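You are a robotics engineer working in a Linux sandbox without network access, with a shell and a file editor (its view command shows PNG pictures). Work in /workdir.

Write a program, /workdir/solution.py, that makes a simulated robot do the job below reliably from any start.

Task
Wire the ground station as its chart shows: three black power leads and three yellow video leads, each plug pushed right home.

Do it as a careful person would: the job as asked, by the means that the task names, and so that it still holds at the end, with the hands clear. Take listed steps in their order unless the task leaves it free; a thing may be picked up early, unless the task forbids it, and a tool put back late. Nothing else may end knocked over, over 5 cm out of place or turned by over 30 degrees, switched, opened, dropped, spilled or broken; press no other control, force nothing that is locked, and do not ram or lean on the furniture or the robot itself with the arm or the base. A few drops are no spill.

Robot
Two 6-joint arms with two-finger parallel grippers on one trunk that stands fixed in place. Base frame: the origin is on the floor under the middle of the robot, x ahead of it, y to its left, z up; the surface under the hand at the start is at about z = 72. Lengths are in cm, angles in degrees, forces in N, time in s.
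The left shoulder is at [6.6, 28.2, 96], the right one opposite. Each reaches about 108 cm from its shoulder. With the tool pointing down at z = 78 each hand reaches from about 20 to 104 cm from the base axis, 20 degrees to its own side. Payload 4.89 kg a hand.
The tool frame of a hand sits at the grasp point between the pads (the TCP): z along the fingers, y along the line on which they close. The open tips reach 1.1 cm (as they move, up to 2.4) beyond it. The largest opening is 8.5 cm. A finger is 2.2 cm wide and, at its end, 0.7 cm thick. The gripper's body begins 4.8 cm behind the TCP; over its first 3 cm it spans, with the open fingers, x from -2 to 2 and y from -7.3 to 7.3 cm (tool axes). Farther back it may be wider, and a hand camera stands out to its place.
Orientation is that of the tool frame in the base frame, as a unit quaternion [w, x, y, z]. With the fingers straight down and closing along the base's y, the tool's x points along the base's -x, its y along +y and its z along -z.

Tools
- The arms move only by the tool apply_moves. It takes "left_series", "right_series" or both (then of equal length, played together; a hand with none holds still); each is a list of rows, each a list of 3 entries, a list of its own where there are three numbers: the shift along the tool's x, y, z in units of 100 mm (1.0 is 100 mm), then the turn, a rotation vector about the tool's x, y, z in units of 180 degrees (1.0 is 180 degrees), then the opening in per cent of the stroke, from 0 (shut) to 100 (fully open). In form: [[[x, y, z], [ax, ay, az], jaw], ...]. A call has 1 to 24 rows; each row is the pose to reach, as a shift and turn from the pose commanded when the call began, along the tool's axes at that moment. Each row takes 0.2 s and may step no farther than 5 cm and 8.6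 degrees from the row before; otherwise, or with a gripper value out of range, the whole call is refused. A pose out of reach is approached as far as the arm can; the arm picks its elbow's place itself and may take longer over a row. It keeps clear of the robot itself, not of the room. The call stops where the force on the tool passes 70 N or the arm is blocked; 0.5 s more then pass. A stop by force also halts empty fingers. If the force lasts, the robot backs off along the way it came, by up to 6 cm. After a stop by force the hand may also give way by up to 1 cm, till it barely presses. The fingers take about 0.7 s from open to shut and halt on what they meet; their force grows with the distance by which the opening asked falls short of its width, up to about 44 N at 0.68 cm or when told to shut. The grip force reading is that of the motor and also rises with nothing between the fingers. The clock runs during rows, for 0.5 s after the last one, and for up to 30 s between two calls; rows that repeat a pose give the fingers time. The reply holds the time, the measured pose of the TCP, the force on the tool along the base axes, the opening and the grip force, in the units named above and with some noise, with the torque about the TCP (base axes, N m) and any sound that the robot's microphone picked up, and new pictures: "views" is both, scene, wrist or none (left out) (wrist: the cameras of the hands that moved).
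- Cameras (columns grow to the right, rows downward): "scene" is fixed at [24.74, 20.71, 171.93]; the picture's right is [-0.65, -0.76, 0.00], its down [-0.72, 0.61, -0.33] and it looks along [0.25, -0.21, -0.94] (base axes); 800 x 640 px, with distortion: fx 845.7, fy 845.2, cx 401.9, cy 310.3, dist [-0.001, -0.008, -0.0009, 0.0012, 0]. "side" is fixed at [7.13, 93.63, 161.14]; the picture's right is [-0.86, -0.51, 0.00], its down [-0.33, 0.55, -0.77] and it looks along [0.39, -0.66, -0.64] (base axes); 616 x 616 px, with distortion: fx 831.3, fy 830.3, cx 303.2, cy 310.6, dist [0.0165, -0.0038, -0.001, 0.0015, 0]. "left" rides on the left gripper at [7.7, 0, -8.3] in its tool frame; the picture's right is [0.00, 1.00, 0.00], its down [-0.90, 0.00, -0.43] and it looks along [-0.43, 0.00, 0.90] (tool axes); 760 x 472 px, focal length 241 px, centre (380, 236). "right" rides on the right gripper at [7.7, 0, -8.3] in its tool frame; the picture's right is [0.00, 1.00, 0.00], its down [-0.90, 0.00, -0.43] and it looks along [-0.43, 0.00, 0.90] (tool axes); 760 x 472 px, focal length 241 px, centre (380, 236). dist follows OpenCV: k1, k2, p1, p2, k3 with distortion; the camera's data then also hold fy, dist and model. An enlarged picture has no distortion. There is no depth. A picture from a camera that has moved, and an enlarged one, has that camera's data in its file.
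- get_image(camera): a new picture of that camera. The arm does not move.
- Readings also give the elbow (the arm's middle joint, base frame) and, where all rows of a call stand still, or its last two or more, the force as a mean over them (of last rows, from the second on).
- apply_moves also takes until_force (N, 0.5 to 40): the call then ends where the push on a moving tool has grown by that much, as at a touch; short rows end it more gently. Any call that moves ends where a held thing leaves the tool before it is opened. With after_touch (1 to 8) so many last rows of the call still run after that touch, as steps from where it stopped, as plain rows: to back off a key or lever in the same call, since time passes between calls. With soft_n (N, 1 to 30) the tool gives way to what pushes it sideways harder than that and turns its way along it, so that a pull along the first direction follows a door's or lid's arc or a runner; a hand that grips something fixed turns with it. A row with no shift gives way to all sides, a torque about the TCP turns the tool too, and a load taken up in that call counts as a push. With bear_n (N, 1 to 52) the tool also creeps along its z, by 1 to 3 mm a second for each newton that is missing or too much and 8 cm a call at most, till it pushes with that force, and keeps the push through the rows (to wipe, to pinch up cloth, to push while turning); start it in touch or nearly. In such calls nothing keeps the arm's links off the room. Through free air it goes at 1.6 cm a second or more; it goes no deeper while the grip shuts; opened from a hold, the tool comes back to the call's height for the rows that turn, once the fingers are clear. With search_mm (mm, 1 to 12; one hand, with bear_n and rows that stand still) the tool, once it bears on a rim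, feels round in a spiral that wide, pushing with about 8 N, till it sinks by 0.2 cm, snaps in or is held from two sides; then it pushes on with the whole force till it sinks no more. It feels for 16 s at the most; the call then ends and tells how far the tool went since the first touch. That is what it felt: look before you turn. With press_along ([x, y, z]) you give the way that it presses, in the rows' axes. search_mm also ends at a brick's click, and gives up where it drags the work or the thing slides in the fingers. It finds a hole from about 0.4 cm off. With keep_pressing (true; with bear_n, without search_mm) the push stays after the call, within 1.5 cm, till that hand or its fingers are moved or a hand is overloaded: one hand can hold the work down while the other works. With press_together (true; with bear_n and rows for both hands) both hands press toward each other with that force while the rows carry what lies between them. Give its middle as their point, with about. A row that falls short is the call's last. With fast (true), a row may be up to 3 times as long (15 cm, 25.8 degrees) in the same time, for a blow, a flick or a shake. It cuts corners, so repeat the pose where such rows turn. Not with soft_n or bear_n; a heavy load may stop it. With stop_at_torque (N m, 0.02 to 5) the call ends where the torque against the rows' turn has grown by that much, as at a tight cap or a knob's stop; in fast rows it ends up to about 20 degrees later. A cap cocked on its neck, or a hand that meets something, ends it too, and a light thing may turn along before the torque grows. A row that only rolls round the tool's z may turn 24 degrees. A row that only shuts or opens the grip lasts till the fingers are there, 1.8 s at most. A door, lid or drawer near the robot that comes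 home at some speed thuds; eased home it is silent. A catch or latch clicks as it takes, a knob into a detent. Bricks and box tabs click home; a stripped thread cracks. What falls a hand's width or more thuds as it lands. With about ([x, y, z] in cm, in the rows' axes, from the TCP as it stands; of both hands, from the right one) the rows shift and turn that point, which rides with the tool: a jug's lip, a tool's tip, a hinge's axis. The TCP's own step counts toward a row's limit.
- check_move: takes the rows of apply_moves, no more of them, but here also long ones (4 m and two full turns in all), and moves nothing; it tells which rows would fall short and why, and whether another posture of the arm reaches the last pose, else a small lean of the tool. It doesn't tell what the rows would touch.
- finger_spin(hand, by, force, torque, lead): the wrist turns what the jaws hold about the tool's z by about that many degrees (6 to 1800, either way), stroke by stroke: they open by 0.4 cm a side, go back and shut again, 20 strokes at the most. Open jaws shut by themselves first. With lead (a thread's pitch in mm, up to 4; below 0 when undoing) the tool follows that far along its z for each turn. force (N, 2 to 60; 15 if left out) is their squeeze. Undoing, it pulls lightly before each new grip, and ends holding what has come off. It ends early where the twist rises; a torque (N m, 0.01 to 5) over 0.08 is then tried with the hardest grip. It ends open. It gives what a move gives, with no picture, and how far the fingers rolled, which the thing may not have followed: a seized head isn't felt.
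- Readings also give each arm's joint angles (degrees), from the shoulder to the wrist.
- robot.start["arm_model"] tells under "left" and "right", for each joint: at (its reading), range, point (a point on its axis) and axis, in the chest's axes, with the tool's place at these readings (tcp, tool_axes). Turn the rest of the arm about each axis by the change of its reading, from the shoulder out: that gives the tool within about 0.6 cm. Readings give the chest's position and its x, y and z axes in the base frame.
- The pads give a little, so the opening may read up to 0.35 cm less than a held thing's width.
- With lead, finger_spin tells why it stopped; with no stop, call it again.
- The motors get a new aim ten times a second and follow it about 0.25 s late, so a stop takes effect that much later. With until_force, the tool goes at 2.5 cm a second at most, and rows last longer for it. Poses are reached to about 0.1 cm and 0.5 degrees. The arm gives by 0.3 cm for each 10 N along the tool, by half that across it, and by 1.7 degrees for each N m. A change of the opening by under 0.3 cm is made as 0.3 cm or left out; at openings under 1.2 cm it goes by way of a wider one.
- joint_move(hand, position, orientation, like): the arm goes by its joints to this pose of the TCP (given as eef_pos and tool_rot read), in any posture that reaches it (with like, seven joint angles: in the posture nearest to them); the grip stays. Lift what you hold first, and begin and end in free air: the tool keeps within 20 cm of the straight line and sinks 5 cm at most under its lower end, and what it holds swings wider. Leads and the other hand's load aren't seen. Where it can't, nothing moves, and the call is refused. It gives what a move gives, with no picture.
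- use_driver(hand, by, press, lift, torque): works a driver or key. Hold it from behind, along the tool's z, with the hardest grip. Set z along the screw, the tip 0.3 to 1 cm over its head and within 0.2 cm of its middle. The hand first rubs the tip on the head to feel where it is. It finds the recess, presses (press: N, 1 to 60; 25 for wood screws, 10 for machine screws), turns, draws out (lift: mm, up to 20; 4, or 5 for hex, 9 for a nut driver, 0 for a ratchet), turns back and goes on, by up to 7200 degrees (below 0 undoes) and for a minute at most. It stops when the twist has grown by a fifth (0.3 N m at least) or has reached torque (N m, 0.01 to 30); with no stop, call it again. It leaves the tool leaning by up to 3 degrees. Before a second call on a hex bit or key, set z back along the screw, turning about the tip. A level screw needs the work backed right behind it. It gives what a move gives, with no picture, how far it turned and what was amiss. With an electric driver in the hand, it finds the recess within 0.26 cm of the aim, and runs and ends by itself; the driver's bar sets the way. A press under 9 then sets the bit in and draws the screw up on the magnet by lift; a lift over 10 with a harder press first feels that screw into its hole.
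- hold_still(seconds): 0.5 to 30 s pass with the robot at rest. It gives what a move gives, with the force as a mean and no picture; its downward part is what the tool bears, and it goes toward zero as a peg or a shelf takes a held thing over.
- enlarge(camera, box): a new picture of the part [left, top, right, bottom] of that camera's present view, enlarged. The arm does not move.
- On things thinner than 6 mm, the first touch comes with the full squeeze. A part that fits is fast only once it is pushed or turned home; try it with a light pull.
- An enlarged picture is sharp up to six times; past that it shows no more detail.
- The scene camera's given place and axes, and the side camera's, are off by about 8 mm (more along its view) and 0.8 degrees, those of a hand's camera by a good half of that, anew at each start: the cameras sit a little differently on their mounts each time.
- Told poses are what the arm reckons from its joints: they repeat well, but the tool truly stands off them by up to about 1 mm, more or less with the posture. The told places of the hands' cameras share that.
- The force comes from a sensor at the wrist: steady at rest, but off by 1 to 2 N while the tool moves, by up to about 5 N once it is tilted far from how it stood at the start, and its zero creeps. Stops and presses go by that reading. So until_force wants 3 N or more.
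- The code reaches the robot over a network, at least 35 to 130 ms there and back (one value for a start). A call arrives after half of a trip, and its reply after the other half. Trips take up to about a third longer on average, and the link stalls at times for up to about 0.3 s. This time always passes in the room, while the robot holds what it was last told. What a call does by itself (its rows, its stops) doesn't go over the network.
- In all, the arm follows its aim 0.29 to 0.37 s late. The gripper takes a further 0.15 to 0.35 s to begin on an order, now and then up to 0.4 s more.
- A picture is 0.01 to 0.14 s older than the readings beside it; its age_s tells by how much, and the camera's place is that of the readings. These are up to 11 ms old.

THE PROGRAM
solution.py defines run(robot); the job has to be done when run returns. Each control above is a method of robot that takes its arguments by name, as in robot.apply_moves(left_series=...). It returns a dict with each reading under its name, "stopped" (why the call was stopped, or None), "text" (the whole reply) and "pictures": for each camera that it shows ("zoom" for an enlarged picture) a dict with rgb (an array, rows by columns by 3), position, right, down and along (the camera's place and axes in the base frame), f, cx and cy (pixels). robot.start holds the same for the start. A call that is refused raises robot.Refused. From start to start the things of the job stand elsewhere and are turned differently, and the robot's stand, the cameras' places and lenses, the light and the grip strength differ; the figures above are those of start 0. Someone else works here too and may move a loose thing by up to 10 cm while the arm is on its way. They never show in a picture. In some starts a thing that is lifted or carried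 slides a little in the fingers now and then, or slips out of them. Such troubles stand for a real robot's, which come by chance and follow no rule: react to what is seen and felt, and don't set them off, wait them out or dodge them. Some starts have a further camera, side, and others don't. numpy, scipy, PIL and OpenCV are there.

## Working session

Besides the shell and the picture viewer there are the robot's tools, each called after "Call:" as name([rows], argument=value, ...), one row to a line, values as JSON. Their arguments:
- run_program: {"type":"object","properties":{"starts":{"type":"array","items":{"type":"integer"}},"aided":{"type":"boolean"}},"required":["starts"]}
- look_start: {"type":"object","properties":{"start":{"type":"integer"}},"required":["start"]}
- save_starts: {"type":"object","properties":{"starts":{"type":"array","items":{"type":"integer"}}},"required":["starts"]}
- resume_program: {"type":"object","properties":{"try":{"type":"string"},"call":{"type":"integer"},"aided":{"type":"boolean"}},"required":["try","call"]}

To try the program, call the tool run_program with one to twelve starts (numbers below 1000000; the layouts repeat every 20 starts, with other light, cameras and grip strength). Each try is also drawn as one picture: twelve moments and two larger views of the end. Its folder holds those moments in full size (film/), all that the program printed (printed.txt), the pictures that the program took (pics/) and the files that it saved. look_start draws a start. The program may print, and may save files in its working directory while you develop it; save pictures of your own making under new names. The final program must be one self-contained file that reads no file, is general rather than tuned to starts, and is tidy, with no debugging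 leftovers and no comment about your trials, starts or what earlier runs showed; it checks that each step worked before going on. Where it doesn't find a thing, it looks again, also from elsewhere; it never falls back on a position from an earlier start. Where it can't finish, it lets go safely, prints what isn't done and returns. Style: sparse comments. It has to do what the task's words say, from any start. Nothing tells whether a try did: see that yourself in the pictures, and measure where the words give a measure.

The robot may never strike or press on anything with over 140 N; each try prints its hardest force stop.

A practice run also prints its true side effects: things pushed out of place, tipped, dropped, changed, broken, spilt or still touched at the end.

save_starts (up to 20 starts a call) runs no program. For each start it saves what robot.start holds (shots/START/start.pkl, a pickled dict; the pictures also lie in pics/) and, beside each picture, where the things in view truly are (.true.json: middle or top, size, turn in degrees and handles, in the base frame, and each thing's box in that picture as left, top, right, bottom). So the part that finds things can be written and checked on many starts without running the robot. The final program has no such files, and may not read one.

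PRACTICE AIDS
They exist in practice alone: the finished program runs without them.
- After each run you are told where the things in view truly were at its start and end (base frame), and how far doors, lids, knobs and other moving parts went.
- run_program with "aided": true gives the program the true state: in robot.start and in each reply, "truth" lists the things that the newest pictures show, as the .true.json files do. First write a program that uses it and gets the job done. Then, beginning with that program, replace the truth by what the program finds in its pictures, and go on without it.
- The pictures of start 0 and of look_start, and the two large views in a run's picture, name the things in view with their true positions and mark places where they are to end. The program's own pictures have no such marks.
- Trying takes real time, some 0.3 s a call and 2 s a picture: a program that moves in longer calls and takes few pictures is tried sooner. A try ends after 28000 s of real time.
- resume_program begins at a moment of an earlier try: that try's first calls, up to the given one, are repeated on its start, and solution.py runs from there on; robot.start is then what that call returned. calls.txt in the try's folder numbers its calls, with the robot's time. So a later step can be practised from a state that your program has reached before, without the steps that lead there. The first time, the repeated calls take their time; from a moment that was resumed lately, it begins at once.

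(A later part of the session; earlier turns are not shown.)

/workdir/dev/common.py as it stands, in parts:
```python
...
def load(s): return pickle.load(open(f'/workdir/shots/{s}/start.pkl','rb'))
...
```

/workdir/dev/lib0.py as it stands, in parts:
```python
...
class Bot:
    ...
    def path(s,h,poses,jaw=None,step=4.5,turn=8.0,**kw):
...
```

View /workdir/dev/m0.png

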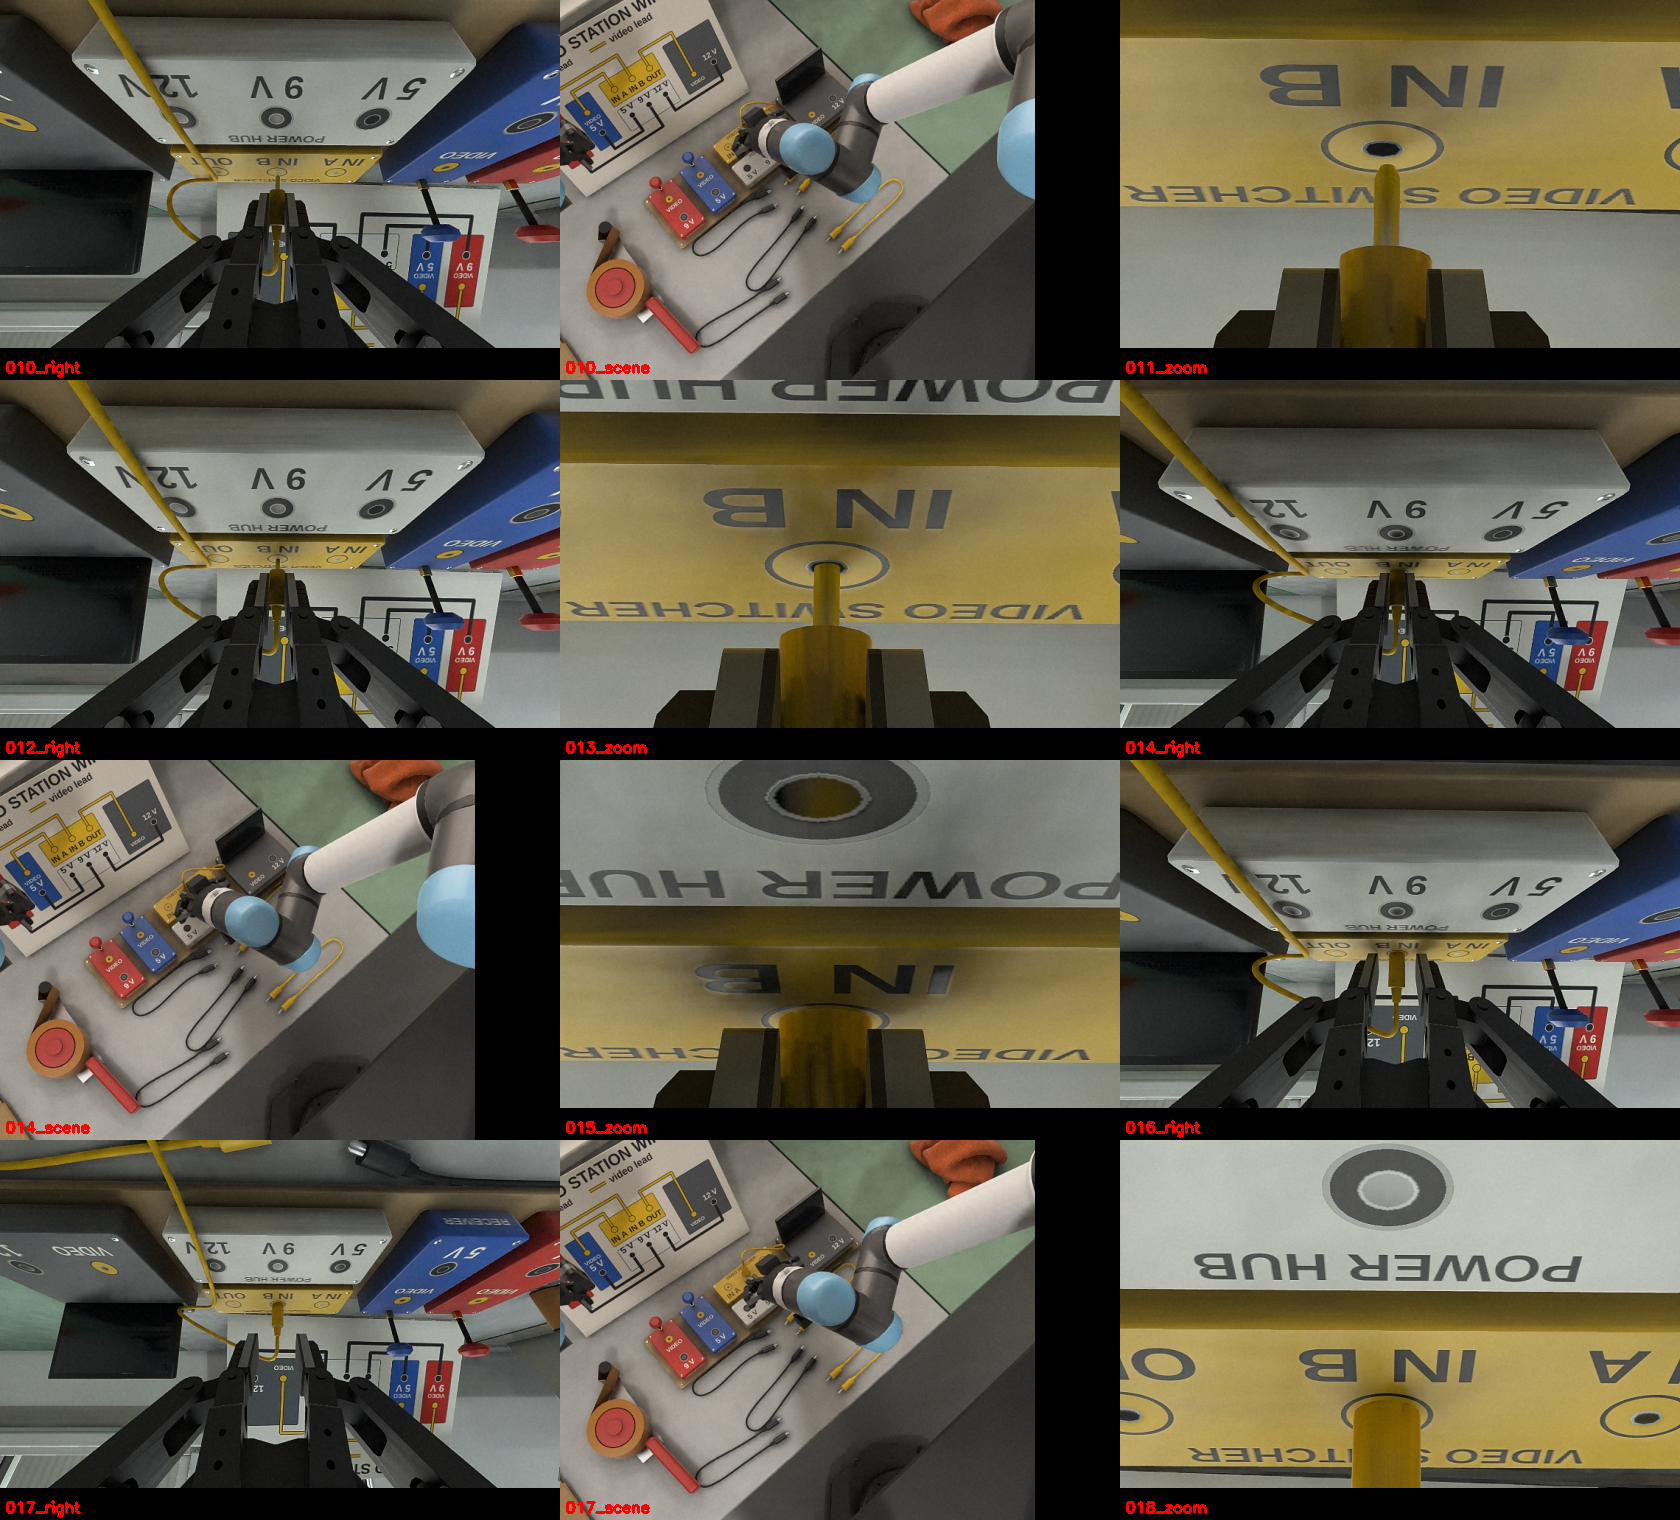

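```bash
mkdir -p /workdir/dev/parts; cd /workdir/dev/parts; cat > a_head.py <<'E'
"""Wires the ground station with two hands.

Each lead is lifted off the table, both of its plugs are taken in the air as
they hang, and the plugs are then pushed home one after the other.
"""
import cv2
import numpy as np
from scipy import ndimage
from scipy.optimize import least_squares
from scipy.spatial.transform import Rotation

HANDS = ("left", "right")
SIDE = {"left": 1, "right": -1}
OTHER = {"left": "right", "right": "left"}
UP = np.array([0.0, 0.0, 1.0])

# Board frame: origin at the hub's 9 V socket, x to the back, y to the left.
SOCKETS = {
    "red VIDEO": (5.3, 21.0), "red 9 V": (0.3, 21.0),
    "blue VIDEO": (5.3, 13.0), "blue 5 V": (0.3, 13.0),
    "IN A": (6.3, 4.8), "IN B": (6.3, 0.0), "OUT": (6.3, -4.8),
    "hub 5 V": (0.0, 4.8), "hub 9 V": (0.0, 0.0), "hub 12 V": (0.0, -4.8),
    "monitor VIDEO": (0.3, -13.5), "monitor 12 V": (0.3, -19.5),
}
# The chart, back row first: kind of lead, left socket, right socket.
WIRING = (
    ("video", "blue VIDEO", "IN A"),
    ("video", "red VIDEO", "IN B"),
    ("video", "OUT", "monitor VIDEO"),
    ("power", "blue 5 V", "hub 5 V"),
    ("power", "red 9 V", "hub 9 V"),
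    ("power", "hub 12 V", "monitor 12 V"),
)
BOXES = {"red": (-3.2, 8.4, 18.0, 24.0), "blue": (-3.2, 8.4, 10.0, 16.0),
         "yellow": (3.2, 8.5, -7.2, 7.2)}
TABLE_Z = 72.0
PANEL_HEIGHT = 3.4

PLUG_RADIUS, BODY, RELIEF = 0.6, 2.6, 1.1
PIN = {"video": 1.3, "power": 0.9}
PIN_RADIUS = {"video": 0.16, "power": 0.26}
FINGER_TIP = 2.4
STROKE = 8.5


class Trouble(Exception):
    """A step did not work."""


def unit(v):
    v = np.asarray(v, float)
    return v / np.linalg.norm(v, axis=-1, keepdims=True)


def turn(vector):
    return Rotation.from_rotvec(vector).as_matrix()


def about_z(degrees):
    return turn(UP * np.radians(degrees))


def angle_between(a, b):
    return np.degrees(np.arccos(np.clip(unit(a) @ unit(b), -1, 1)))


def tool_axes(yaw, lean, axis=-UP):
    """The tool leans off `axis` to its camera's side, which at yaw 0 faces the robot."""
    out = about_z(yaw) @ [-1.0, 0.0, 0.0]
    out = unit(out - axis * (axis @ out))
    c, s = np.cos(np.radians(lean)), np.sin(np.radians(lean))
    x, z = axis * s + out * c, axis * c - out * s
    return np.stack([x, np.cross(z, x), z], 1)


def yaw_of(axes):
    return np.degrees(np.arctan2(-axes[0, 1], axes[1, 1]))


E
cat > b_view.py <<'E'
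class View:
    """A picture and the camera that took it."""

    def __init__(self, picture, mount=None):
        self.rgb = np.asarray(picture["rgb"])
        self.told_place = np.array(picture["position"], float)
        self.told_axes = np.stack([picture[k] for k in ("right", "down", "along")], 1).astype(float)
        self.focal = np.array([picture["f"], picture.get("fy", picture["f"])])
        self.centre = np.array([picture["cx"], picture["cy"]])
        self.dist = picture.get("dist")
        self.set_mount(np.zeros(6) if mount is None else mount)

    def set_mount(self, mount):
        self.place = self.told_place + self.told_axes @ mount[:3]
        self.axes = self.told_axes @ turn(mount[3:])

    def project(self, points):
        q = (np.asarray(points) - self.place) @ self.axes
        xy = q[..., :2] / np.maximum(q[..., 2:], 1e-3)
        if self.dist is not None:
            k1, k2, p1, p2, k3 = self.dist
            x, y = xy[..., 0], xy[..., 1]
            r2 = np.minimum(x * x + y * y, 1.5)
            k = 1 + r2 * (k1 + r2 * (k2 + r2 * k3))
            xy = np.stack([x * k + 2 * p1 * x * y + p2 * (r2 + 2 * x * x),
                           y * k + p1 * (r2 + 2 * y * y) + 2 * p2 * x * y], -1)
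        return xy * self.focal + self.centre - PIXEL_OFFSET

    def ray(self, pixel):
        return unit(self.axes @ np.append((pixel + PIXEL_OFFSET - self.centre) / self.focal, 1.0))

    def inside(self, pixels, margin=0):
        h, w = self.rgb.shape[:2]
        u, v = pixels[..., 0], pixels[..., 1]
        return (u >= margin) & (u <= w - 1 - margin) & (v >= margin) & (v <= h - 1 - margin)

    def warp(self, points):
        """Colours at a 2-d grid of points in space, and which of them are in the picture."""
        uv = np.clip(self.project(points), -10, 1e4).astype(np.float32)
        image = cv2.remap(self.rgb, uv[..., 0], uv[..., 1], cv2.INTER_LINEAR, borderMode=cv2.BORDER_REPLICATE)
        return image.astype(np.float32), self.inside(uv)


PIXEL_OFFSET = 0.5


class Frame:
    """A level frame: a place and a yaw."""

    def __init__(self, origin, yaw):
        self.origin, self.yaw = np.array(origin, float), float(yaw)
        self.axes = about_z(yaw)

    def at(self, x, y, z=0.0):
        return self.origin + np.stack(np.broadcast_arrays(x, y, z), -1) @ self.axes.T

    def local(self, point):
        return (point - self.origin) @ self.axes

    def grid(self, xs, ys, z=0.0):
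        return self.at(xs[:, None], ys[None, :], z)


def blur(image, sigma):
    return cv2.GaussianBlur(image, (0, 0), sigma)


def peak(score):
    """Place of a map's maximum, to a fraction of a cell."""
    i, j = np.unravel_index(np.argmax(score), score.shape)
    place = np.array([i, j], float)
    for k, line, n in ((0, score[:, j], i), (1, score[i], j)):
        if 0 < n < len(line) - 1:
            a, b, c = line[n - 1:n + 2]
            place[k] += 0.5 * (a - c) / min(a - 2 * b + c, -1e-12)
    return place


def hues(image):
    r, g, b = np.moveaxis(image, -1, 0)
    top = image.max(-1) + 15.0
    return {"red": np.clip((r - np.maximum(g, b)) / top * 4 - 0.8, 0, 1),
            "blue": np.clip((b - np.maximum(r, g)) / top * 6 - 0.6, 0, 1),
            "yellow": np.clip((np.minimum(r, g * 1.15) - b) / top * 5 - 1.5, 0, 1)
            * np.clip((g / (r + 5) - 0.58) * 10, 0, 1)}


E
cat > c_board.py <<'E'
def guess_board(views):
    """Rough frame of the board, from the colours of its boxes."""
    cell = 0.5
    xs, ys = np.arange(15, 115, cell), np.arange(-70, 70, cell)
    points = Frame([0, 0, TABLE_Z + PANEL_HEIGHT], 0).grid(xs, ys)
    maps = dict.fromkeys(BOXES, 0)
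    for view in views:
        image, seen = view.warp(points)
        for colour, amount in hues(image).items():
            maps[colour] = maps[colour] + amount * seen / len(views)
    span = np.arange(-30, 30.1, cell)
    best = (-np.inf, None)
    for yaw in range(-45, 46, 3):
        local = Frame([0, 0, 0], -yaw).grid(span, span)
        score = 0
        for colour, (x0, x1, y0, y1) in BOXES.items():
            outside = np.maximum(np.maximum(x0 - local[..., 0], local[..., 0] - x1),
                                 np.maximum(y0 - local[..., 1], local[..., 1] - y1))
            box, rim = outside < 0, (outside > 1) & (outside < 4)
            kernel = (box / box.sum() - rim / rim.sum()).astype(np.float32)
            match = cv2.filter2D(maps[colour].astype(np.float32), -1, kernel, borderType=cv2.BORDER_CONSTANT)
            score = score + np.sqrt(np.maximum(match, 0)) / len(BOXES)
        if score.max() > best[0]:
            i, j = peak(score)
            best = (score.max(), Frame([xs[0] + i * cell, ys[0] + j * cell, TABLE_Z + PANEL_HEIGHT], yaw))
    return best


def ring_map(view, frame, x, y, reach, cell):
    """How well a socket's printed ring is centred at each place round (x, y)."""
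    pad = int(np.ceil(1.15 / cell))
    n = int(np.ceil(reach / cell))
    span = np.arange(-n - pad, n + pad + 1) * cell
    image, seen = view.warp(frame.grid(x + span, y + span))
    image = np.log(image + 25)
    radius = np.hypot(*np.mgrid[-pad:pad + 1, -pad:pad + 1]) * cell
    width = max(0.05, 0.7 * cell)
    score = 0
    for r in np.arange(0.6, 0.96, width):
        weight = np.exp(-0.5 * ((radius - r) / width) ** 2)
        kernel = weight * (radius - (weight * radius).sum() / weight.sum())
        kernel = (kernel / np.abs(kernel).sum()).astype(np.float32)
        score = score + (cv2.filter2D(image, -1, kernel) ** 2).mean(-1)
    whole = ndimage.minimum_filter(seen, 2 * pad - 1)
    return (np.sqrt(score) * whole)[pad:-pad, pad:-pad]


def find_socket(view, frame, name, reach=0.5):
    """Centre of a socket near its place in the frame, or None."""
    cell = 0.04
    x, y = SOCKETS[name]
    score = ring_map(view, frame, x, y, reach, cell)
    offset = (peak(score) - len(score) // 2) * cell
    if score.max() < max(0.04, 2.2 * np.median(score)) or np.abs(offset).max() > reach - cell:
        return None
    return frame.at(x + offset[0], y + offset[1])


def settle_board(view, frame, reach=2.5, swing=4):
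    """Shifts and turns the frame to where the rings of all sockets agree."""
    cell = 0.1
    places = np.array(list(SOCKETS.values()))
    maps = [np.minimum(ring_map(view, frame, x, y, reach + 2, cell), 0.15) for x, y in places]
    maps = [ndimage.maximum_filter(m, 3) for m in maps]
    n, middle = int(reach / cell), len(maps[0]) // 2
    best = (-np.inf, None)
    for yaw in np.arange(-swing, swing + 0.1, 0.5):
        shifts = np.rint((places @ about_z(yaw)[:2, :2].T - places) / cell).astype(int) + middle
        score = blur(sum(m[i - n:i + n + 1, j - n:j + n + 1] for m, (i, j) in zip(maps, shifts)), 1)
        if score.max() > best[0]:
            best = (score.max(), Frame(frame.at(*(peak(score) - n) * cell), frame.yaw + yaw))
    return best[1]


def sight_sockets(view, frame, reach=0.5):
    found = {name: find_socket(view, frame, name, reach) for name in SOCKETS}
    return {name: view.project(p) for name, p in found.items() if p is not None}


def calibrate(views, sightings, frame):
    """Fits the board's frame and the hand camera's true mount to the sighted sockets."""
    def errors(v):
        board = Frame(v[:3], v[3])
        out = []
        for view, seen in zip(views, sightings):
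            view.set_mount(v[4:])
            for name, pixel in seen.items():
                out.append((view.project(board.at(*SOCKETS[name])) - pixel) * 241 / view.focal[0])
        return np.concatenate(out + [v[4:7] * 0.8, v[7:] * 50])

    start = np.concatenate([frame.origin, [frame.yaw], np.zeros(6)])
    fit = least_squares(errors, start, loss="soft_l1", f_scale=0.5, x_scale="jac")
    misfit = np.median(np.abs(errors(fit.x)[:-6]))
    return Frame(fit.x[:3], fit.x[3]), fit.x[4:], misfit


E
cat > d_arms.py <<'E'
class Arms:
    """Moves the hands by poses in the base frame."""

    def __init__(self, robot):
        self.robot = robot
        self.reply = robot.start
        self.opening = {h: min(STROKE, self.width(h)) for h in HANDS}
        self.mount = {h: np.zeros(6) for h in HANDS}

    def pose(self, hand):
        w, x, y, z = self.reply[hand + "_tool_rot"]
        return np.array(self.reply[hand + "_eef_pos"], float), Rotation.from_quat([x, y, z, w]).as_matrix()

    def width(self, hand):
        return self.reply[hand + "_gripper_width"]

    def force(self, hand):
        return np.array(self.reply[hand + "_force"], float)

    def row(self, hand, base, pose):
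        shift = base[1].T @ (pose[0] - base[0]) / 10
        spin = Rotation.from_matrix(base[1].T @ pose[1]).as_rotvec() / np.pi
        return [shift.tolist(), spin.tolist(), float(np.clip(self.opening[hand] / STROKE * 100, 0, 100))]

    def play(self, tracks, **options):
        """Runs the hands through equally long lists of poses; False if that was stopped."""
        base = {h: self.pose(h) for h in tracks}
        length = len(next(iter(tracks.values())))
        for first in range(0, length, 24):
            part = {h: track[first:first + 24] for h, track in tracks.items()}
            series = {h + "_series": [self.row(h, base[h], pose) for pose in part[h]] for h in part}
            self.reply = self.robot.apply_moves(**series, **options)
            if self.reply["stopped"]:
                return False
            base = {h: part[h][-1] for h in part}
        return True

    def move(self, goals, speed=22.0, rest=0, **options):
        """Takes each hand smoothly through its list of poses, all in step."""
        curves = {h: Curve([self.pose(h)] + list(poses)) for h, poses in goals.items()}
        for count in range(1, 400):
            s = np.arange(count + 1) / count
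            s = s - 0.6 * np.sin(2 * np.pi * s) / (2 * np.pi)
            tracks = {h: [curve.at(t) for t in s] for h, curve in curves.items()}
            if all(small_steps(track, speed * 0.2) for track in tracks.values()):
                break
        return self.play({h: track[1:] + track[-1:] * rest for h, track in tracks.items()}, **options)

    def go(self, hand, place, axes, **options):
        return self.move({hand: [(place, axes)]}, **options)

    def grip(self, hand, opening):
        self.opening[hand] = opening
        self.play({hand: [self.pose(hand)]})

    def wait(self, seconds):
        self.reply = self.robot.hold_still(seconds=seconds)

    def look(self, camera):
        return View(self.robot.get_image(camera=camera)["pictures"][camera], self.mount.get(camera))

    def zoom(self, hand, point, factor):
        """An enlarged picture of the hand's camera round a point."""
        place, axes = self.pose(hand)
        q = (axes.T @ (point - place) - CAMERA_PLACE) @ CAMERA_AXES
        half = CAMERA_SIZE / 2 / factor
        middle = np.clip(CAMERA_SIZE / 2 + CAMERA_FOCAL * q[:2] / max(q[2], 1), half, CAMERA_SIZE - half)
        box = [int(round(v)) for v in (*(middle - half), *(middle + half))]
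        return View(self.robot.enlarge(camera=hand, box=box)["pictures"]["zoom"], self.mount[hand])


CAMERA_PLACE = np.array([7.75, 0.0, -8.3])
CAMERA_AXES = np.array([[0.0, 1.0, 0.0], [-0.902, 0.0, -0.431], [-0.431, 0.0, 0.902]]).T
CAMERA_SIZE = np.array([760.0, 472.0])
CAMERA_FOCAL = 241.3


class Curve:
    """Poses joined by straight lines; the yaw never passes through a half turn."""

    def __init__(self, poses):
        self.places = [np.asarray(p, float) for p, _ in poses]
        self.yaws = [yaw_of(axes) for _, axes in poses]
        self.tilts = [about_z(-yaw) @ axes for yaw, (_, axes) in zip(self.yaws, poses)]
        self.spins = [Rotation.from_matrix(a.T @ b).as_rotvec() for a, b in zip(self.tilts, self.tilts[1:])]

    def at(self, t):
        t = np.clip(t, 0, 1) * len(self.spins)
        i = min(int(t), len(self.spins) - 1)
        t -= i
        yaw = self.yaws[i] + t * (self.yaws[i + 1] - self.yaws[i])
        return (self.places[i] + t * (self.places[i + 1] - self.places[i]),
                about_z(yaw) @ self.tilts[i] @ turn(self.spins[i] * t))


def small_steps(track, longest):
    least_trace = 1 + 2 * np.cos(np.radians(8.2))
    return all(np.linalg.norm(b[0] - a[0]) <= longest and np.sum(a[1] * b[1]) >= least_trace
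               for a, b in zip(track, track[1:]))


E
cd /workdir; cat > dev/t2.py <<'E'
import sys,time; sys.path.insert(0,'dev')
from common import load,things
exec(''.join(open('dev/parts/'+f).read() for f in('a_head.py','b_view.py','c_board.py','d_arms.py')))
for s in range(20):
    d=load(s); t=time.time()
    vs={c:View(p) for c,p in d['pictures'].items()}
    sc,f=guess_board([vs[c] for c in('scene','left','right')])
    out=[]
    for c in('scene','left','right'):
        g=settle_board(vs[c],f); out.append((c,(g.origin-f.origin)[:2].round(1).tolist(),g.yaw,len(sight_sockets(vs[c],g))))
    print(s,round(sc,2),f.origin.round(1),f.yaw,out,round(time.time()-t,1))
E
python3 dev/t2.py
```

```text
0 0.88 [60.4 -0.6 75.4] 0.0 [('scene', [-0.3, 0.3], 1.0, 12), ('left', [0.3, 0.8], 0.0, 12), ('right', [-0.1, -0.4], 0.0, 12)] 1.4
1 0.75 [64.6 -0.4 75.4] 0.0 [('scene', [-0.2, 1.2], 0.5, 12), ('left', [0.5, -0.8], 1.0, 10), ('right', [0.9, -0.5], 0.0, 11)] 1.4
2 0.92 [71.  -0.3 75.4] 0.0 [('scene', [0.0, 0.3], -0.5, 12), ('left', [-0.3, -0.4], -0.5, 10), ('right', [-1.2, 0.1], -1.0, 8)] 1.3
3 0.84 [ 55.8 -11.   75.4] 0.0 [('scene', [-0.2, -0.2], 0.0, 12), ('left', [-2.1, 1.0], 1.0, 0), ('right', [-0.4, 1.2], 0.5, 8)] 1.3
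4 0.92 [55.   4.4 75.4] 0.0 [('scene', [-0.2, 0.3], 0.0, 12), ('left', [0.3, -0.4], 0.0, 12), ('right', [-0.1, 0.1], 1.0, 12)] 1.3
5 0.74 [70.7  5.  75.4] 0.0 [('scene', [1.0, 1.1], 1.0, 5), ('left', [-0.6, -0.7], 0.0, 8), ('right', [-1.1, 0.9], 0.5, 5)] 1.3
6 0.87 [60.7  9.8 75.4] 0.0 [('scene', [-1.5, -0.1], 0.5, 12), ('left', [0.8, 0.3], 0.5, 10), ('right', [-2.5, 0.0], -1.5, 2)] 1.3
7 0.89 [65.5 -5.9 75.4] 0.0 [('scene', [0.8, -0.3], 0.0, 12), ('left', [-0.3, 0.3], 1.0, 12), ('right', [-0.0, 0.8], 0.5, 12)] 1.3
8 0.93 [71.1  4.9 75.4] 0.0 [('scene', [-0.3, -0.3], -1.0, 12), ('left', [-0.2, -0.1], 0.5, 11), ('right', [-2.1, 0.1], -1.5, 1)] 1.3
9 0.85 [60.2 -1.  75.4] 0.0 [('scene', [0.6, 0.6], 0.5, 12), ('left', [-0.0, 0.8], 0.5, 10), ('right', [-0.5, -0.5], 0.0, 11)] 1.3
10 0.84 [65.5 -0.9 75.4] 0.0 [('scene', [-0.0, -0.0], -1.0, 0), ('left', [0.2, 0.4], 0.5, 12), ('right', [0.5, 0.9], 1.0, 8)] 1.3
11 0.9 [55.9 -0.6 75.4] 0.0 [('scene', [0.7, 0.5], 0.0, 12), ('left', [-1.0, 0.5], 0.5, 12), ('right', [-0.5, 0.2], 0.0, 11)] 1.2
12 0.9 [66.1  4.  75.4] 0.0 [('scene', [0.4, 0.9], 1.0, 12), ('left', [-0.2, -0.4], 0.0, 7), ('right', [-0.3, -0.2], 0.0, 12)] 1.2
13 0.82 [70.   9.  75.4] 0.0 [('scene', [-0.3, -0.4], 0.0, 12), ('left', [0.6, 0.2], 0.0, 9), ('right', [0.3, 1.4], 0.0, 5)] 1.2
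14 0.8 [ 65.4 -11.   75.4] 0.0 [('scene', [0.4, 0.7], 1.5, 11), ('left', [-2.2, -2.3], 0.5, 3), ('right', [0.5, -0.2], 0.5, 12)] 1.3
15 0.87 [65.3 -1.9 75.4] 0.0 [('scene', [0.2, -0.7], 1.0, 12), ('left', [1.0, 1.3], 0.0, 10), ('right', [-0.2, 0.8], 1.0, 12)] 1.2
16 0.91 [55.3 -6.4 75.4] 0.0 [('scene', [0.1, -0.4], 0.5, 12), ('left', [-0.1, 0.2], -0.5, 11), ('right', [-0.3, 1.9], 1.0, 7)] 1.3
17 0.92 [65.8  9.9 75.4] 0.0 [('scene', [0.1, 0.1], 0.0, 12), ('left', [-0.3, -0.8], 0.0, 12), ('right', [-1.9, 1.0], -0.5, 3)] 1.3
18 0.91 [60.   4.5 75.4] 0.0 [('scene', [0.6, -0.2], 1.0, 12), ('left', [-0.3, 0.2], 0.0, 12), ('right', [-0.0, 0.2], 0.5, 11)] 1.3
19 0.85 [69.5 -0.2 75.4] 0.0 [('scene', [-0.7, 0.7], 0.0, 12), ('left', [0.7, -0.4], 0.0, 8), ('right', [0.7, -0.5], 0.0, 12)] 1.3
```

```bash
cd /workdir; df -h . | tail -1; cat > dev/parts/z_rec.py <<'E'
import pickle as _pk, time as _time
class Rec:
    def __init__(s, robot):
        s.r=robot; s.start=robot.start; s.Refused=robot.Refused; s.n=0; s.tag=''; s.f=open('rec.pkl','wb'); s.put('start',{},robot.start)
    def put(s,name,kw,r):
        d={k:v for k,v in r.items() if k!='pictures'}
        d['pictures']={c:{**p,'rgb':cv2.imencode('.png',np.asarray(p['rgb']))[1]} for c,p in r.get('pictures',{}).items()}
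        _pk.dump((s.n,s.tag,name,kw,d),s.f); s.f.flush()
    def note(s,name,**kw): _pk.dump((s.n,s.tag,'note:'+name,kw,{'pictures':{}}),s.f); s.f.flush()
    def __getattr__(s,name):
        fn=getattr(s.r,name)
        def call(**kw):
            r=fn(**kw); s.n+=1; s.put(name,kw,r)
            extra=[l for l in r['text'].split('\n') if not l.startswith(('left_','right_','chest','t:','left joints','right joints')) and l.strip()]
            if extra and name not in('get_image','enlarge'): print('   [%d %s t=%s]'%(s.n,name,r.get('t')),' | '.join(e[:150] for e in extra))
            return r
        return call
def true_things(r):
    t=r.get('truth') or []
    return t['things'] if isinstance(t,dict) else t


E
cat >> dev/common.py <<'E'
def records(run):
    import glob
    f=open(glob.glob(f'/workdir/runs/{run}*/rec.pkl')[0],'rb'); out=[]
    while True:
        try: out.append(pickle.load(f))
        except (EOFError,pickle.UnpicklingError): break
    return out
def dec(p): return {**p,'rgb':cv2.imdecode(p['rgb'],1)}
def true_things(r):
    t=r.get('truth') or []
    return t['things'] if isinstance(t,dict) else t
def tile(ims,cols,W,H=None,names=None,out='/workdir/dev/m0.png'):
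    H=H or int(W*0.63); o=[]
    for k,im in enumerate(ims):
        im=np.clip(im,0,255).astype(np.uint8)
        if im.ndim==2: im=np.dstack([im]*3)
        s=min(W/im.shape[1],H/im.shape[0]); im=cv2.resize(im,None,fx=s,fy=s,interpolation=cv2.INTER_AREA)[:H,:W,::-1]
        c=np.zeros((H,W,3),np.uint8); c[:im.shape[0],:im.shape[1]]=im
        if names: cv2.putText(c,str(names[k]),(5,H-8),0,0.55,(255,0,255),2)
        o.append(c)
    while len(o)%cols: o.append(np.zeros_like(o[0]))
    cv2.imwrite(out,np.vstack([np.hstack(o[i:i+cols]) for i in range(0,len(o),cols)]))
E
cat > dev/x1.py <<'E'
LEAN=30.0
PLUG_AXIS=np.array([0.5,0,0.866]); SHOULDER=np.array([0.3,0,2.4])+0.78*PLUG_AXIS
def pose_for(shoulder,axes,back=0,held=SHOULDER): return shoulder-axes@(held+[0,0,back]),axes
def run(robot):
    robot=Rec(robot); A=Arms(robot); t0=_time.time()
    sc,board=guess_board([View(robot.start['pictures'][c]) for c in('scene','left','right')])
    park=lambda h:(board.at(-18,SIDE[h]*45,30),tool_axes(0,0))
    A.move({h:[park(h)] for h in HANDS})
    B={}
    for h in HANDS:
        views=[];sight=[]; robot.tag='cal'
        for yaw,lean,dist in((0,0,16),(-70,10,16),(-45,35,16),(0,35,9),(45,35,16),(70,10,16)):
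            R=tool_axes(yaw*SIDE[h],lean)
            A.go(h,board.at(1,SIDE[h]*2)-R@[5.2,0,dist],R)
            v=A.look(h); views.append(v); sight.append(sight_sockets(v,settle_board(v,board)))
        B[h],A.mount[h],mis=calibrate(views,sight,board)
        print(h,[len(s) for s in sight],B[h].origin.round(2),round(B[h].yaw,2),A.mount[h][:3].round(2),np.degrees(A.mount[h][3:]).round(2),mis)
        A.go(h,*park(h))
    robot.note('cal',mount=A.mount,boards={h:(B[h].origin,B[h].yaw) for h in B})
    def plugs(kind,cam='scene'):
        r=robot.get_image(camera=cam); return [t for t in true_things(r) if t['name']==kind+' plug'],[t for t in true_things(r) if t['name']==kind+' lead']
    def hanging(kind,h,near):
        r=robot.get_image(camera=h); P=[t for t in true_things(r) if t['name']==kind+' plug' and t['centre'][2]>75]
        t=min(P,key=lambda t:np.linalg.norm(np.array(t['centre'])-near)); print('   hang',r['t'],t['centre'],t['tilt'],t['yaw'])
        return np.array(t['centre'])-UP*(BODY+RELIEF-PIN[kind])/2
    def take(kind,h,spot):
        robot.tag='air'
        A.opening[h]=5.0
        for dy in(25,-25):
            R=tool_axes(-SIDE[h]*(60+dy),LEAN); A.go(h,*pose_for(spot,R,8))
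            A.zoom(h,spot+UP*2,2.2); s=hanging(kind,h,spot)
        R=tool_axes(-SIDE[h]*60,LEAN); A.move({h:[pose_for(s,R,5),pose_for(s,R,0)]},speed=12)
        s=hanging(kind,h,spot); A.go(h,*pose_for(s,R)); A.zoom(h,s+UP*1,5)
        A.grip(h,0); print('   took',h,A.width(h)); robot.tag='held'; A.zoom(h,s+UP*1,5); hanging(kind,h,spot)
    def insert(kind,h,name,yaw):
        robot.tag='ins'
        S=B[h].at(*SOCKETS[name]); R=tool_axes(yaw,LEAN)
        A.move({h:[pose_for(S+UP*(PIN[kind]+5)-[1.5,0,0],R),pose_for(S+UP*(PIN[kind]+1.2)-[1.5,0,0],R),pose_for(S+UP*(PIN[kind]+0.6),R)]},speed=12)
        v=A.zoom(h,S+UP*1,4); p=find_socket(v,B[h],name); print('   socket',None if p is None else (p-S).round(2))
        A.go(h,*pose_for(S+UP*(PIN[kind]+0.1),R))
        A.reply=robot.apply_moves(**{h+'_series':[[[0,0,0],[0,0,0],0]]*3},bear_n=22,search_mm=5,press_along=(R.T@-UP).tolist())
        p,Rn=A.pose(h); print('   end',(p+Rn@SHOULDER-S).round(2),A.force(h),A.width(h))
        A.grip(h,2.8); p,Rn=A.pose(h); A.go(h,p-Rn[:,2]*5,Rn); A.zoom(h,S+UP*1.5,3)
        r=robot.get_image(camera=h); print('   true',[(t['centre'],t['tilt']) for t in true_things(r) if 'plug' in t['name'] and np.linalg.norm(t['centre']-S)<4],S.round(2))
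    for kind,ls,rs in WIRING:
        print('LEAD',kind,ls,rs,A.reply['t'],round(_time.time()-t0))
        robot.tag='table'
        h='right' if kind=='video' else 'left'; o=OTHER[h]
        R=tool_axes(0,-10); A.opening[h]=STROKE; A.go(h,board.at(-8,SIDE[h]*10,22),R)
        P,L=plugs(kind,h); P=[t for t in P if t['centre'][2]<73]; robot.get_image(camera='scene')
        t=min(P,key=lambda t:t['centre'][0]); c=np.array(t['centre'])
        e=min((np.array(k) for l in L for k in l['corners']),key=lambda k:abs(np.linalg.norm(k-c)-2.2)+abs(k[2]-c[2]))
        a=unit((c-e)*[1,1,0]); yaw=np.degrees(np.arctan2(-a[1],-a[0])); R=tool_axes(yaw,0)
        g=c.copy(); g[2]=TABLE_Z+0.15+FINGER_TIP; A.opening[h]=2.6
        A.go(h,g+UP*6,R); robot.tag='pick'; A.zoom(h,c,2.5); A.go(h,g,R,speed=10); A.grip(h,0); print('   picked',c,yaw,A.width(h))
        spot=board.at(-15,0,5)
        A.go(h,g+UP*37,R)
        hi=lambda k:pose_for(spot+UP*29,tool_axes(-SIDE[k]*60,LEAN))
        R=tool_axes(-SIDE[h]*60,LEAN)
        A.move({h:[(spot+UP*33-R@[-3,0,1.8],R)],o:[pose_for(spot+[0,SIDE[o]*8,3],tool_axes(-SIDE[o]*85,LEAN),8)]})
        take(kind,o,spot)
        robot.tag='swap'
        mid=lambda k:pose_for(spot+[0,SIDE[k]*10,15],tool_axes(-SIDE[k]*70,LEAN))
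        A.move({o:[mid(o),hi(o)],h:[mid(h),pose_for(spot+[0,SIDE[h]*2,3],tool_axes(-SIDE[h]*70,LEAN))]},speed=16)
        robot.get_image(camera='scene')
        A.grip(h,5.0); p,Rn=A.pose(h); A.go(h,p-Rn[:,2]*6,Rn)
        take(kind,h,spot)
        robot.tag='carry'
        SL,SR=B['left'].at(*SOCKETS[ls]),B['right'].at(*SOCKETS[rs]); m=(SL+SR)/2
        first='right' if SOCKETS[ls][1]>5 else 'left'; second=OTHER[first]
        S={'left':SL,'right':SR}; N={'left':ls,'right':rs}
        A.move({k:[mid(k)] for k in HANDS},speed=16)
        A.move({first:[pose_for(S[first]+[-2,0,12],tool_axes(-SIDE[first]*15,LEAN))],second:[pose_for(S[first]+[0,SIDE[second]*20,14],tool_axes(-SIDE[second]*50,LEAN))]},speed=16)
        robot.get_image(camera='scene')
        insert(kind,first,N[first],-SIDE[first]*15)
        p,Rn=A.pose(first); A.move({first:[(p+[-4,0,10],Rn),park(first)]})
        robot.get_image(camera='scene')
        A.go(second,*pose_for(S[second]+[0,0,11],tool_axes(-SIDE[second]*10,LEAN)),speed=14)
        insert(kind,second,N[second],-SIDE[second]*10)
        p,Rn=A.pose(second); A.move({second:[(p+[-4,0,10],Rn),park(second)]})
        robot.tag='done'; robot.get_image(camera='scene')
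    print(_time.time()-t0)
E
cat dev/parts/{a_head,b_view,c_board,d_arms,z_rec}.py dev/x1.py > solution.py
```

```text
/dev/vda        252G  1.6G   80G   2% /
```

Call:
run_program(starts=[7], aided=true)

```text
start 7: the program crashed; ended at 75 s after 40 calls; force stops 0; side effects: gs video1 a is still touched; picture: runs/005_start7/film.png
truly, at the start (base frame, cm): power lead middle [40.1, 10.3, 72.3]; power plug middle [40.9, 0.0, 72.6], turned -73.0 degrees; power plug middle [44.2, 0.8, 72.6], turned -79.0 degrees; power lead middle [48.7, 14.5, 72.3]; power plug middle [47.6, 4.2, 72.6], turned -84.0 degrees; power plug middle [51.0, 4.3, 72.6], turned -90.0 degrees; power lead middle [57.7, 9.3, 72.3]; power plug middle [56.8, -1.1, 72.6], turned -82.0 degrees; power plug middle [60.2, -0.8, 72.6], turned -88.0 degrees; video lead middle [40.9, -29.9, 72.3]; video plug middle [39.7, -19.3, 72.6], turned -37.0 degrees; video plug middle [43.1, -19.5, 72.6], turned -149.0 degrees; video lead middle [50.6, -20.1, 72.3]; video plug middle [47.9, -9.9, 72.6], turned -28.0 degrees; video plug middle [51.3, -9.5, 72.6], turned -140.0 degrees; video lead middle [57.9, -20.2, 72.3]
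truly, at the end (base frame, cm): power lead middle [40.1, 10.3, 72.3]; power plug middle [40.9, 0.0, 72.6], turned -73.0 degrees; power plug middle [44.2, 0.8, 72.6], turned -79.0 degrees; power lead middle [48.7, 14.5, 72.3]; power plug middle [47.6, 4.2, 72.6], turned -84.0 degrees; power plug middle [51.0, 4.3, 72.6], turned -90.0 degrees; power lead middle [57.7, 9.3, 72.3]; power plug middle [56.8, -1.1, 72.6], turned -82.0 degrees; power plug middle [60.2, -0.8, 72.6], turned -88.0 degrees; video lead middle [52.7, -4.1, 99.0]; video plug middle [49.2, -8.1, 111.8], turned -123.0 degrees; video plug middle [52.2, -3.9, 80.3], turned 64.0 degrees; video lead middle [50.6, -20.1, 72.3]; video plug middle [47.9, -9.9, 72.6], turned -28.0 degrees; video plug middle [51.3, -9.5, 72.6], turned -140.0 degrees; video lead middle [57.9, -20.2, 72.3]
left [12, 4, 10, 3, 2, 10] [65.38 -5.68 75.19] 0.49 [ 0.03  0.26 -0.05] [ 0.2  -0.02  0.06] 0.6131077435717727
right [12, 10, 11, 11, 9, 8] [65.26 -5.51 75.55] 0.26 [-0.28  0.23  0.22] [0.56 0.09 0.26] 0.17124915082601094
LEAD video blue VIDEO IN A 51.2 34
   picked [ 39.7 -19.3  72.6] -92.48955292199919 1.23
Traceback (most recent call last):
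  File "solution.py", line 446, in run
    take(kind,o,spot)
    ~~~~^^^^^^^^^^^^^
  File "solution.py", line 416, in take
    A.zoom(h,spot+UP*2,2.2); s=hanging(kind,h,spot)
                               ~~~~~~~^^^^^^^^^^^^^
  File "solution.py", line 409, in hanging
    t=min(P,key=lambda t:np.linalg.norm(np.array(t['centre'])-near)); print('   hang',r['t'],t['centre'],t['tilt'],t['yaw'])
                                                                                      ~^^^^^
KeyError: 't'
```

```bash
cd /workdir; sed -i "s/r\['t'\],t\['centre'\]/A.reply['t'],t['centre']/" dev/x1.py; cat > dev/t3.py <<'E'
import sys,time; sys.path.insert(0,'dev')
from common import *
exec(''.join(open('dev/parts/'+f).read() for f in('a_head.py','b_view.py','c_board.py','d_arms.py')))
R=records('005'); ims=[]
board=Frame([65.5,-5.9,75.4],0)
for n,tag,name,kw,r in R:
    if tag=='cal' and name=='get_image':
        v=View(dec(r['pictures'][kw['camera']])); g=settle_board(v,board); s=sight_sockets(v,g); im=v.rgb.copy()
        for k in SOCKETS: cv2.circle(im,tuple(np.rint(v.project(g.at(*SOCKETS[k]))).astype(int).tolist()),2,(255,0,255),-1)
        for k,p in s.items(): cv2.circle(im,tuple(np.rint(p).astype(int).tolist()),12,(0,255,0),1)
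        ims.append(im); print(list(r.keys()) if n<4 else '',g.origin.round(2),g.yaw)
tile(ims[:6],2,760)
E
python3 dev/t3.py
```

```text
['stopped', 'text', 'taken', 'truth', 'pictures'] [65.12 -5.65 75.4 ] 0.5
 [63.   -7.01 75.4 ] -1.5
 [65.12 -5.43 75.4 ] 0.5
 [63.   -7.04 75.4 ] -0.5
 [63.   -7.33 75.4 ] -0.5
 [65.33 -5.92 75.4 ] 0.5
 [65.29 -5.32 75.4 ] 0.5
 [65.1 -5.3 75.4] 0.0
 [65.21 -5.18 75.4 ] 0.0
 [65.32 -5.34 75.4 ] 0.5
 [65.48 -5.5  75.4 ] 0.5
 [65.48 -5.52 75.4 ] 0.5
```

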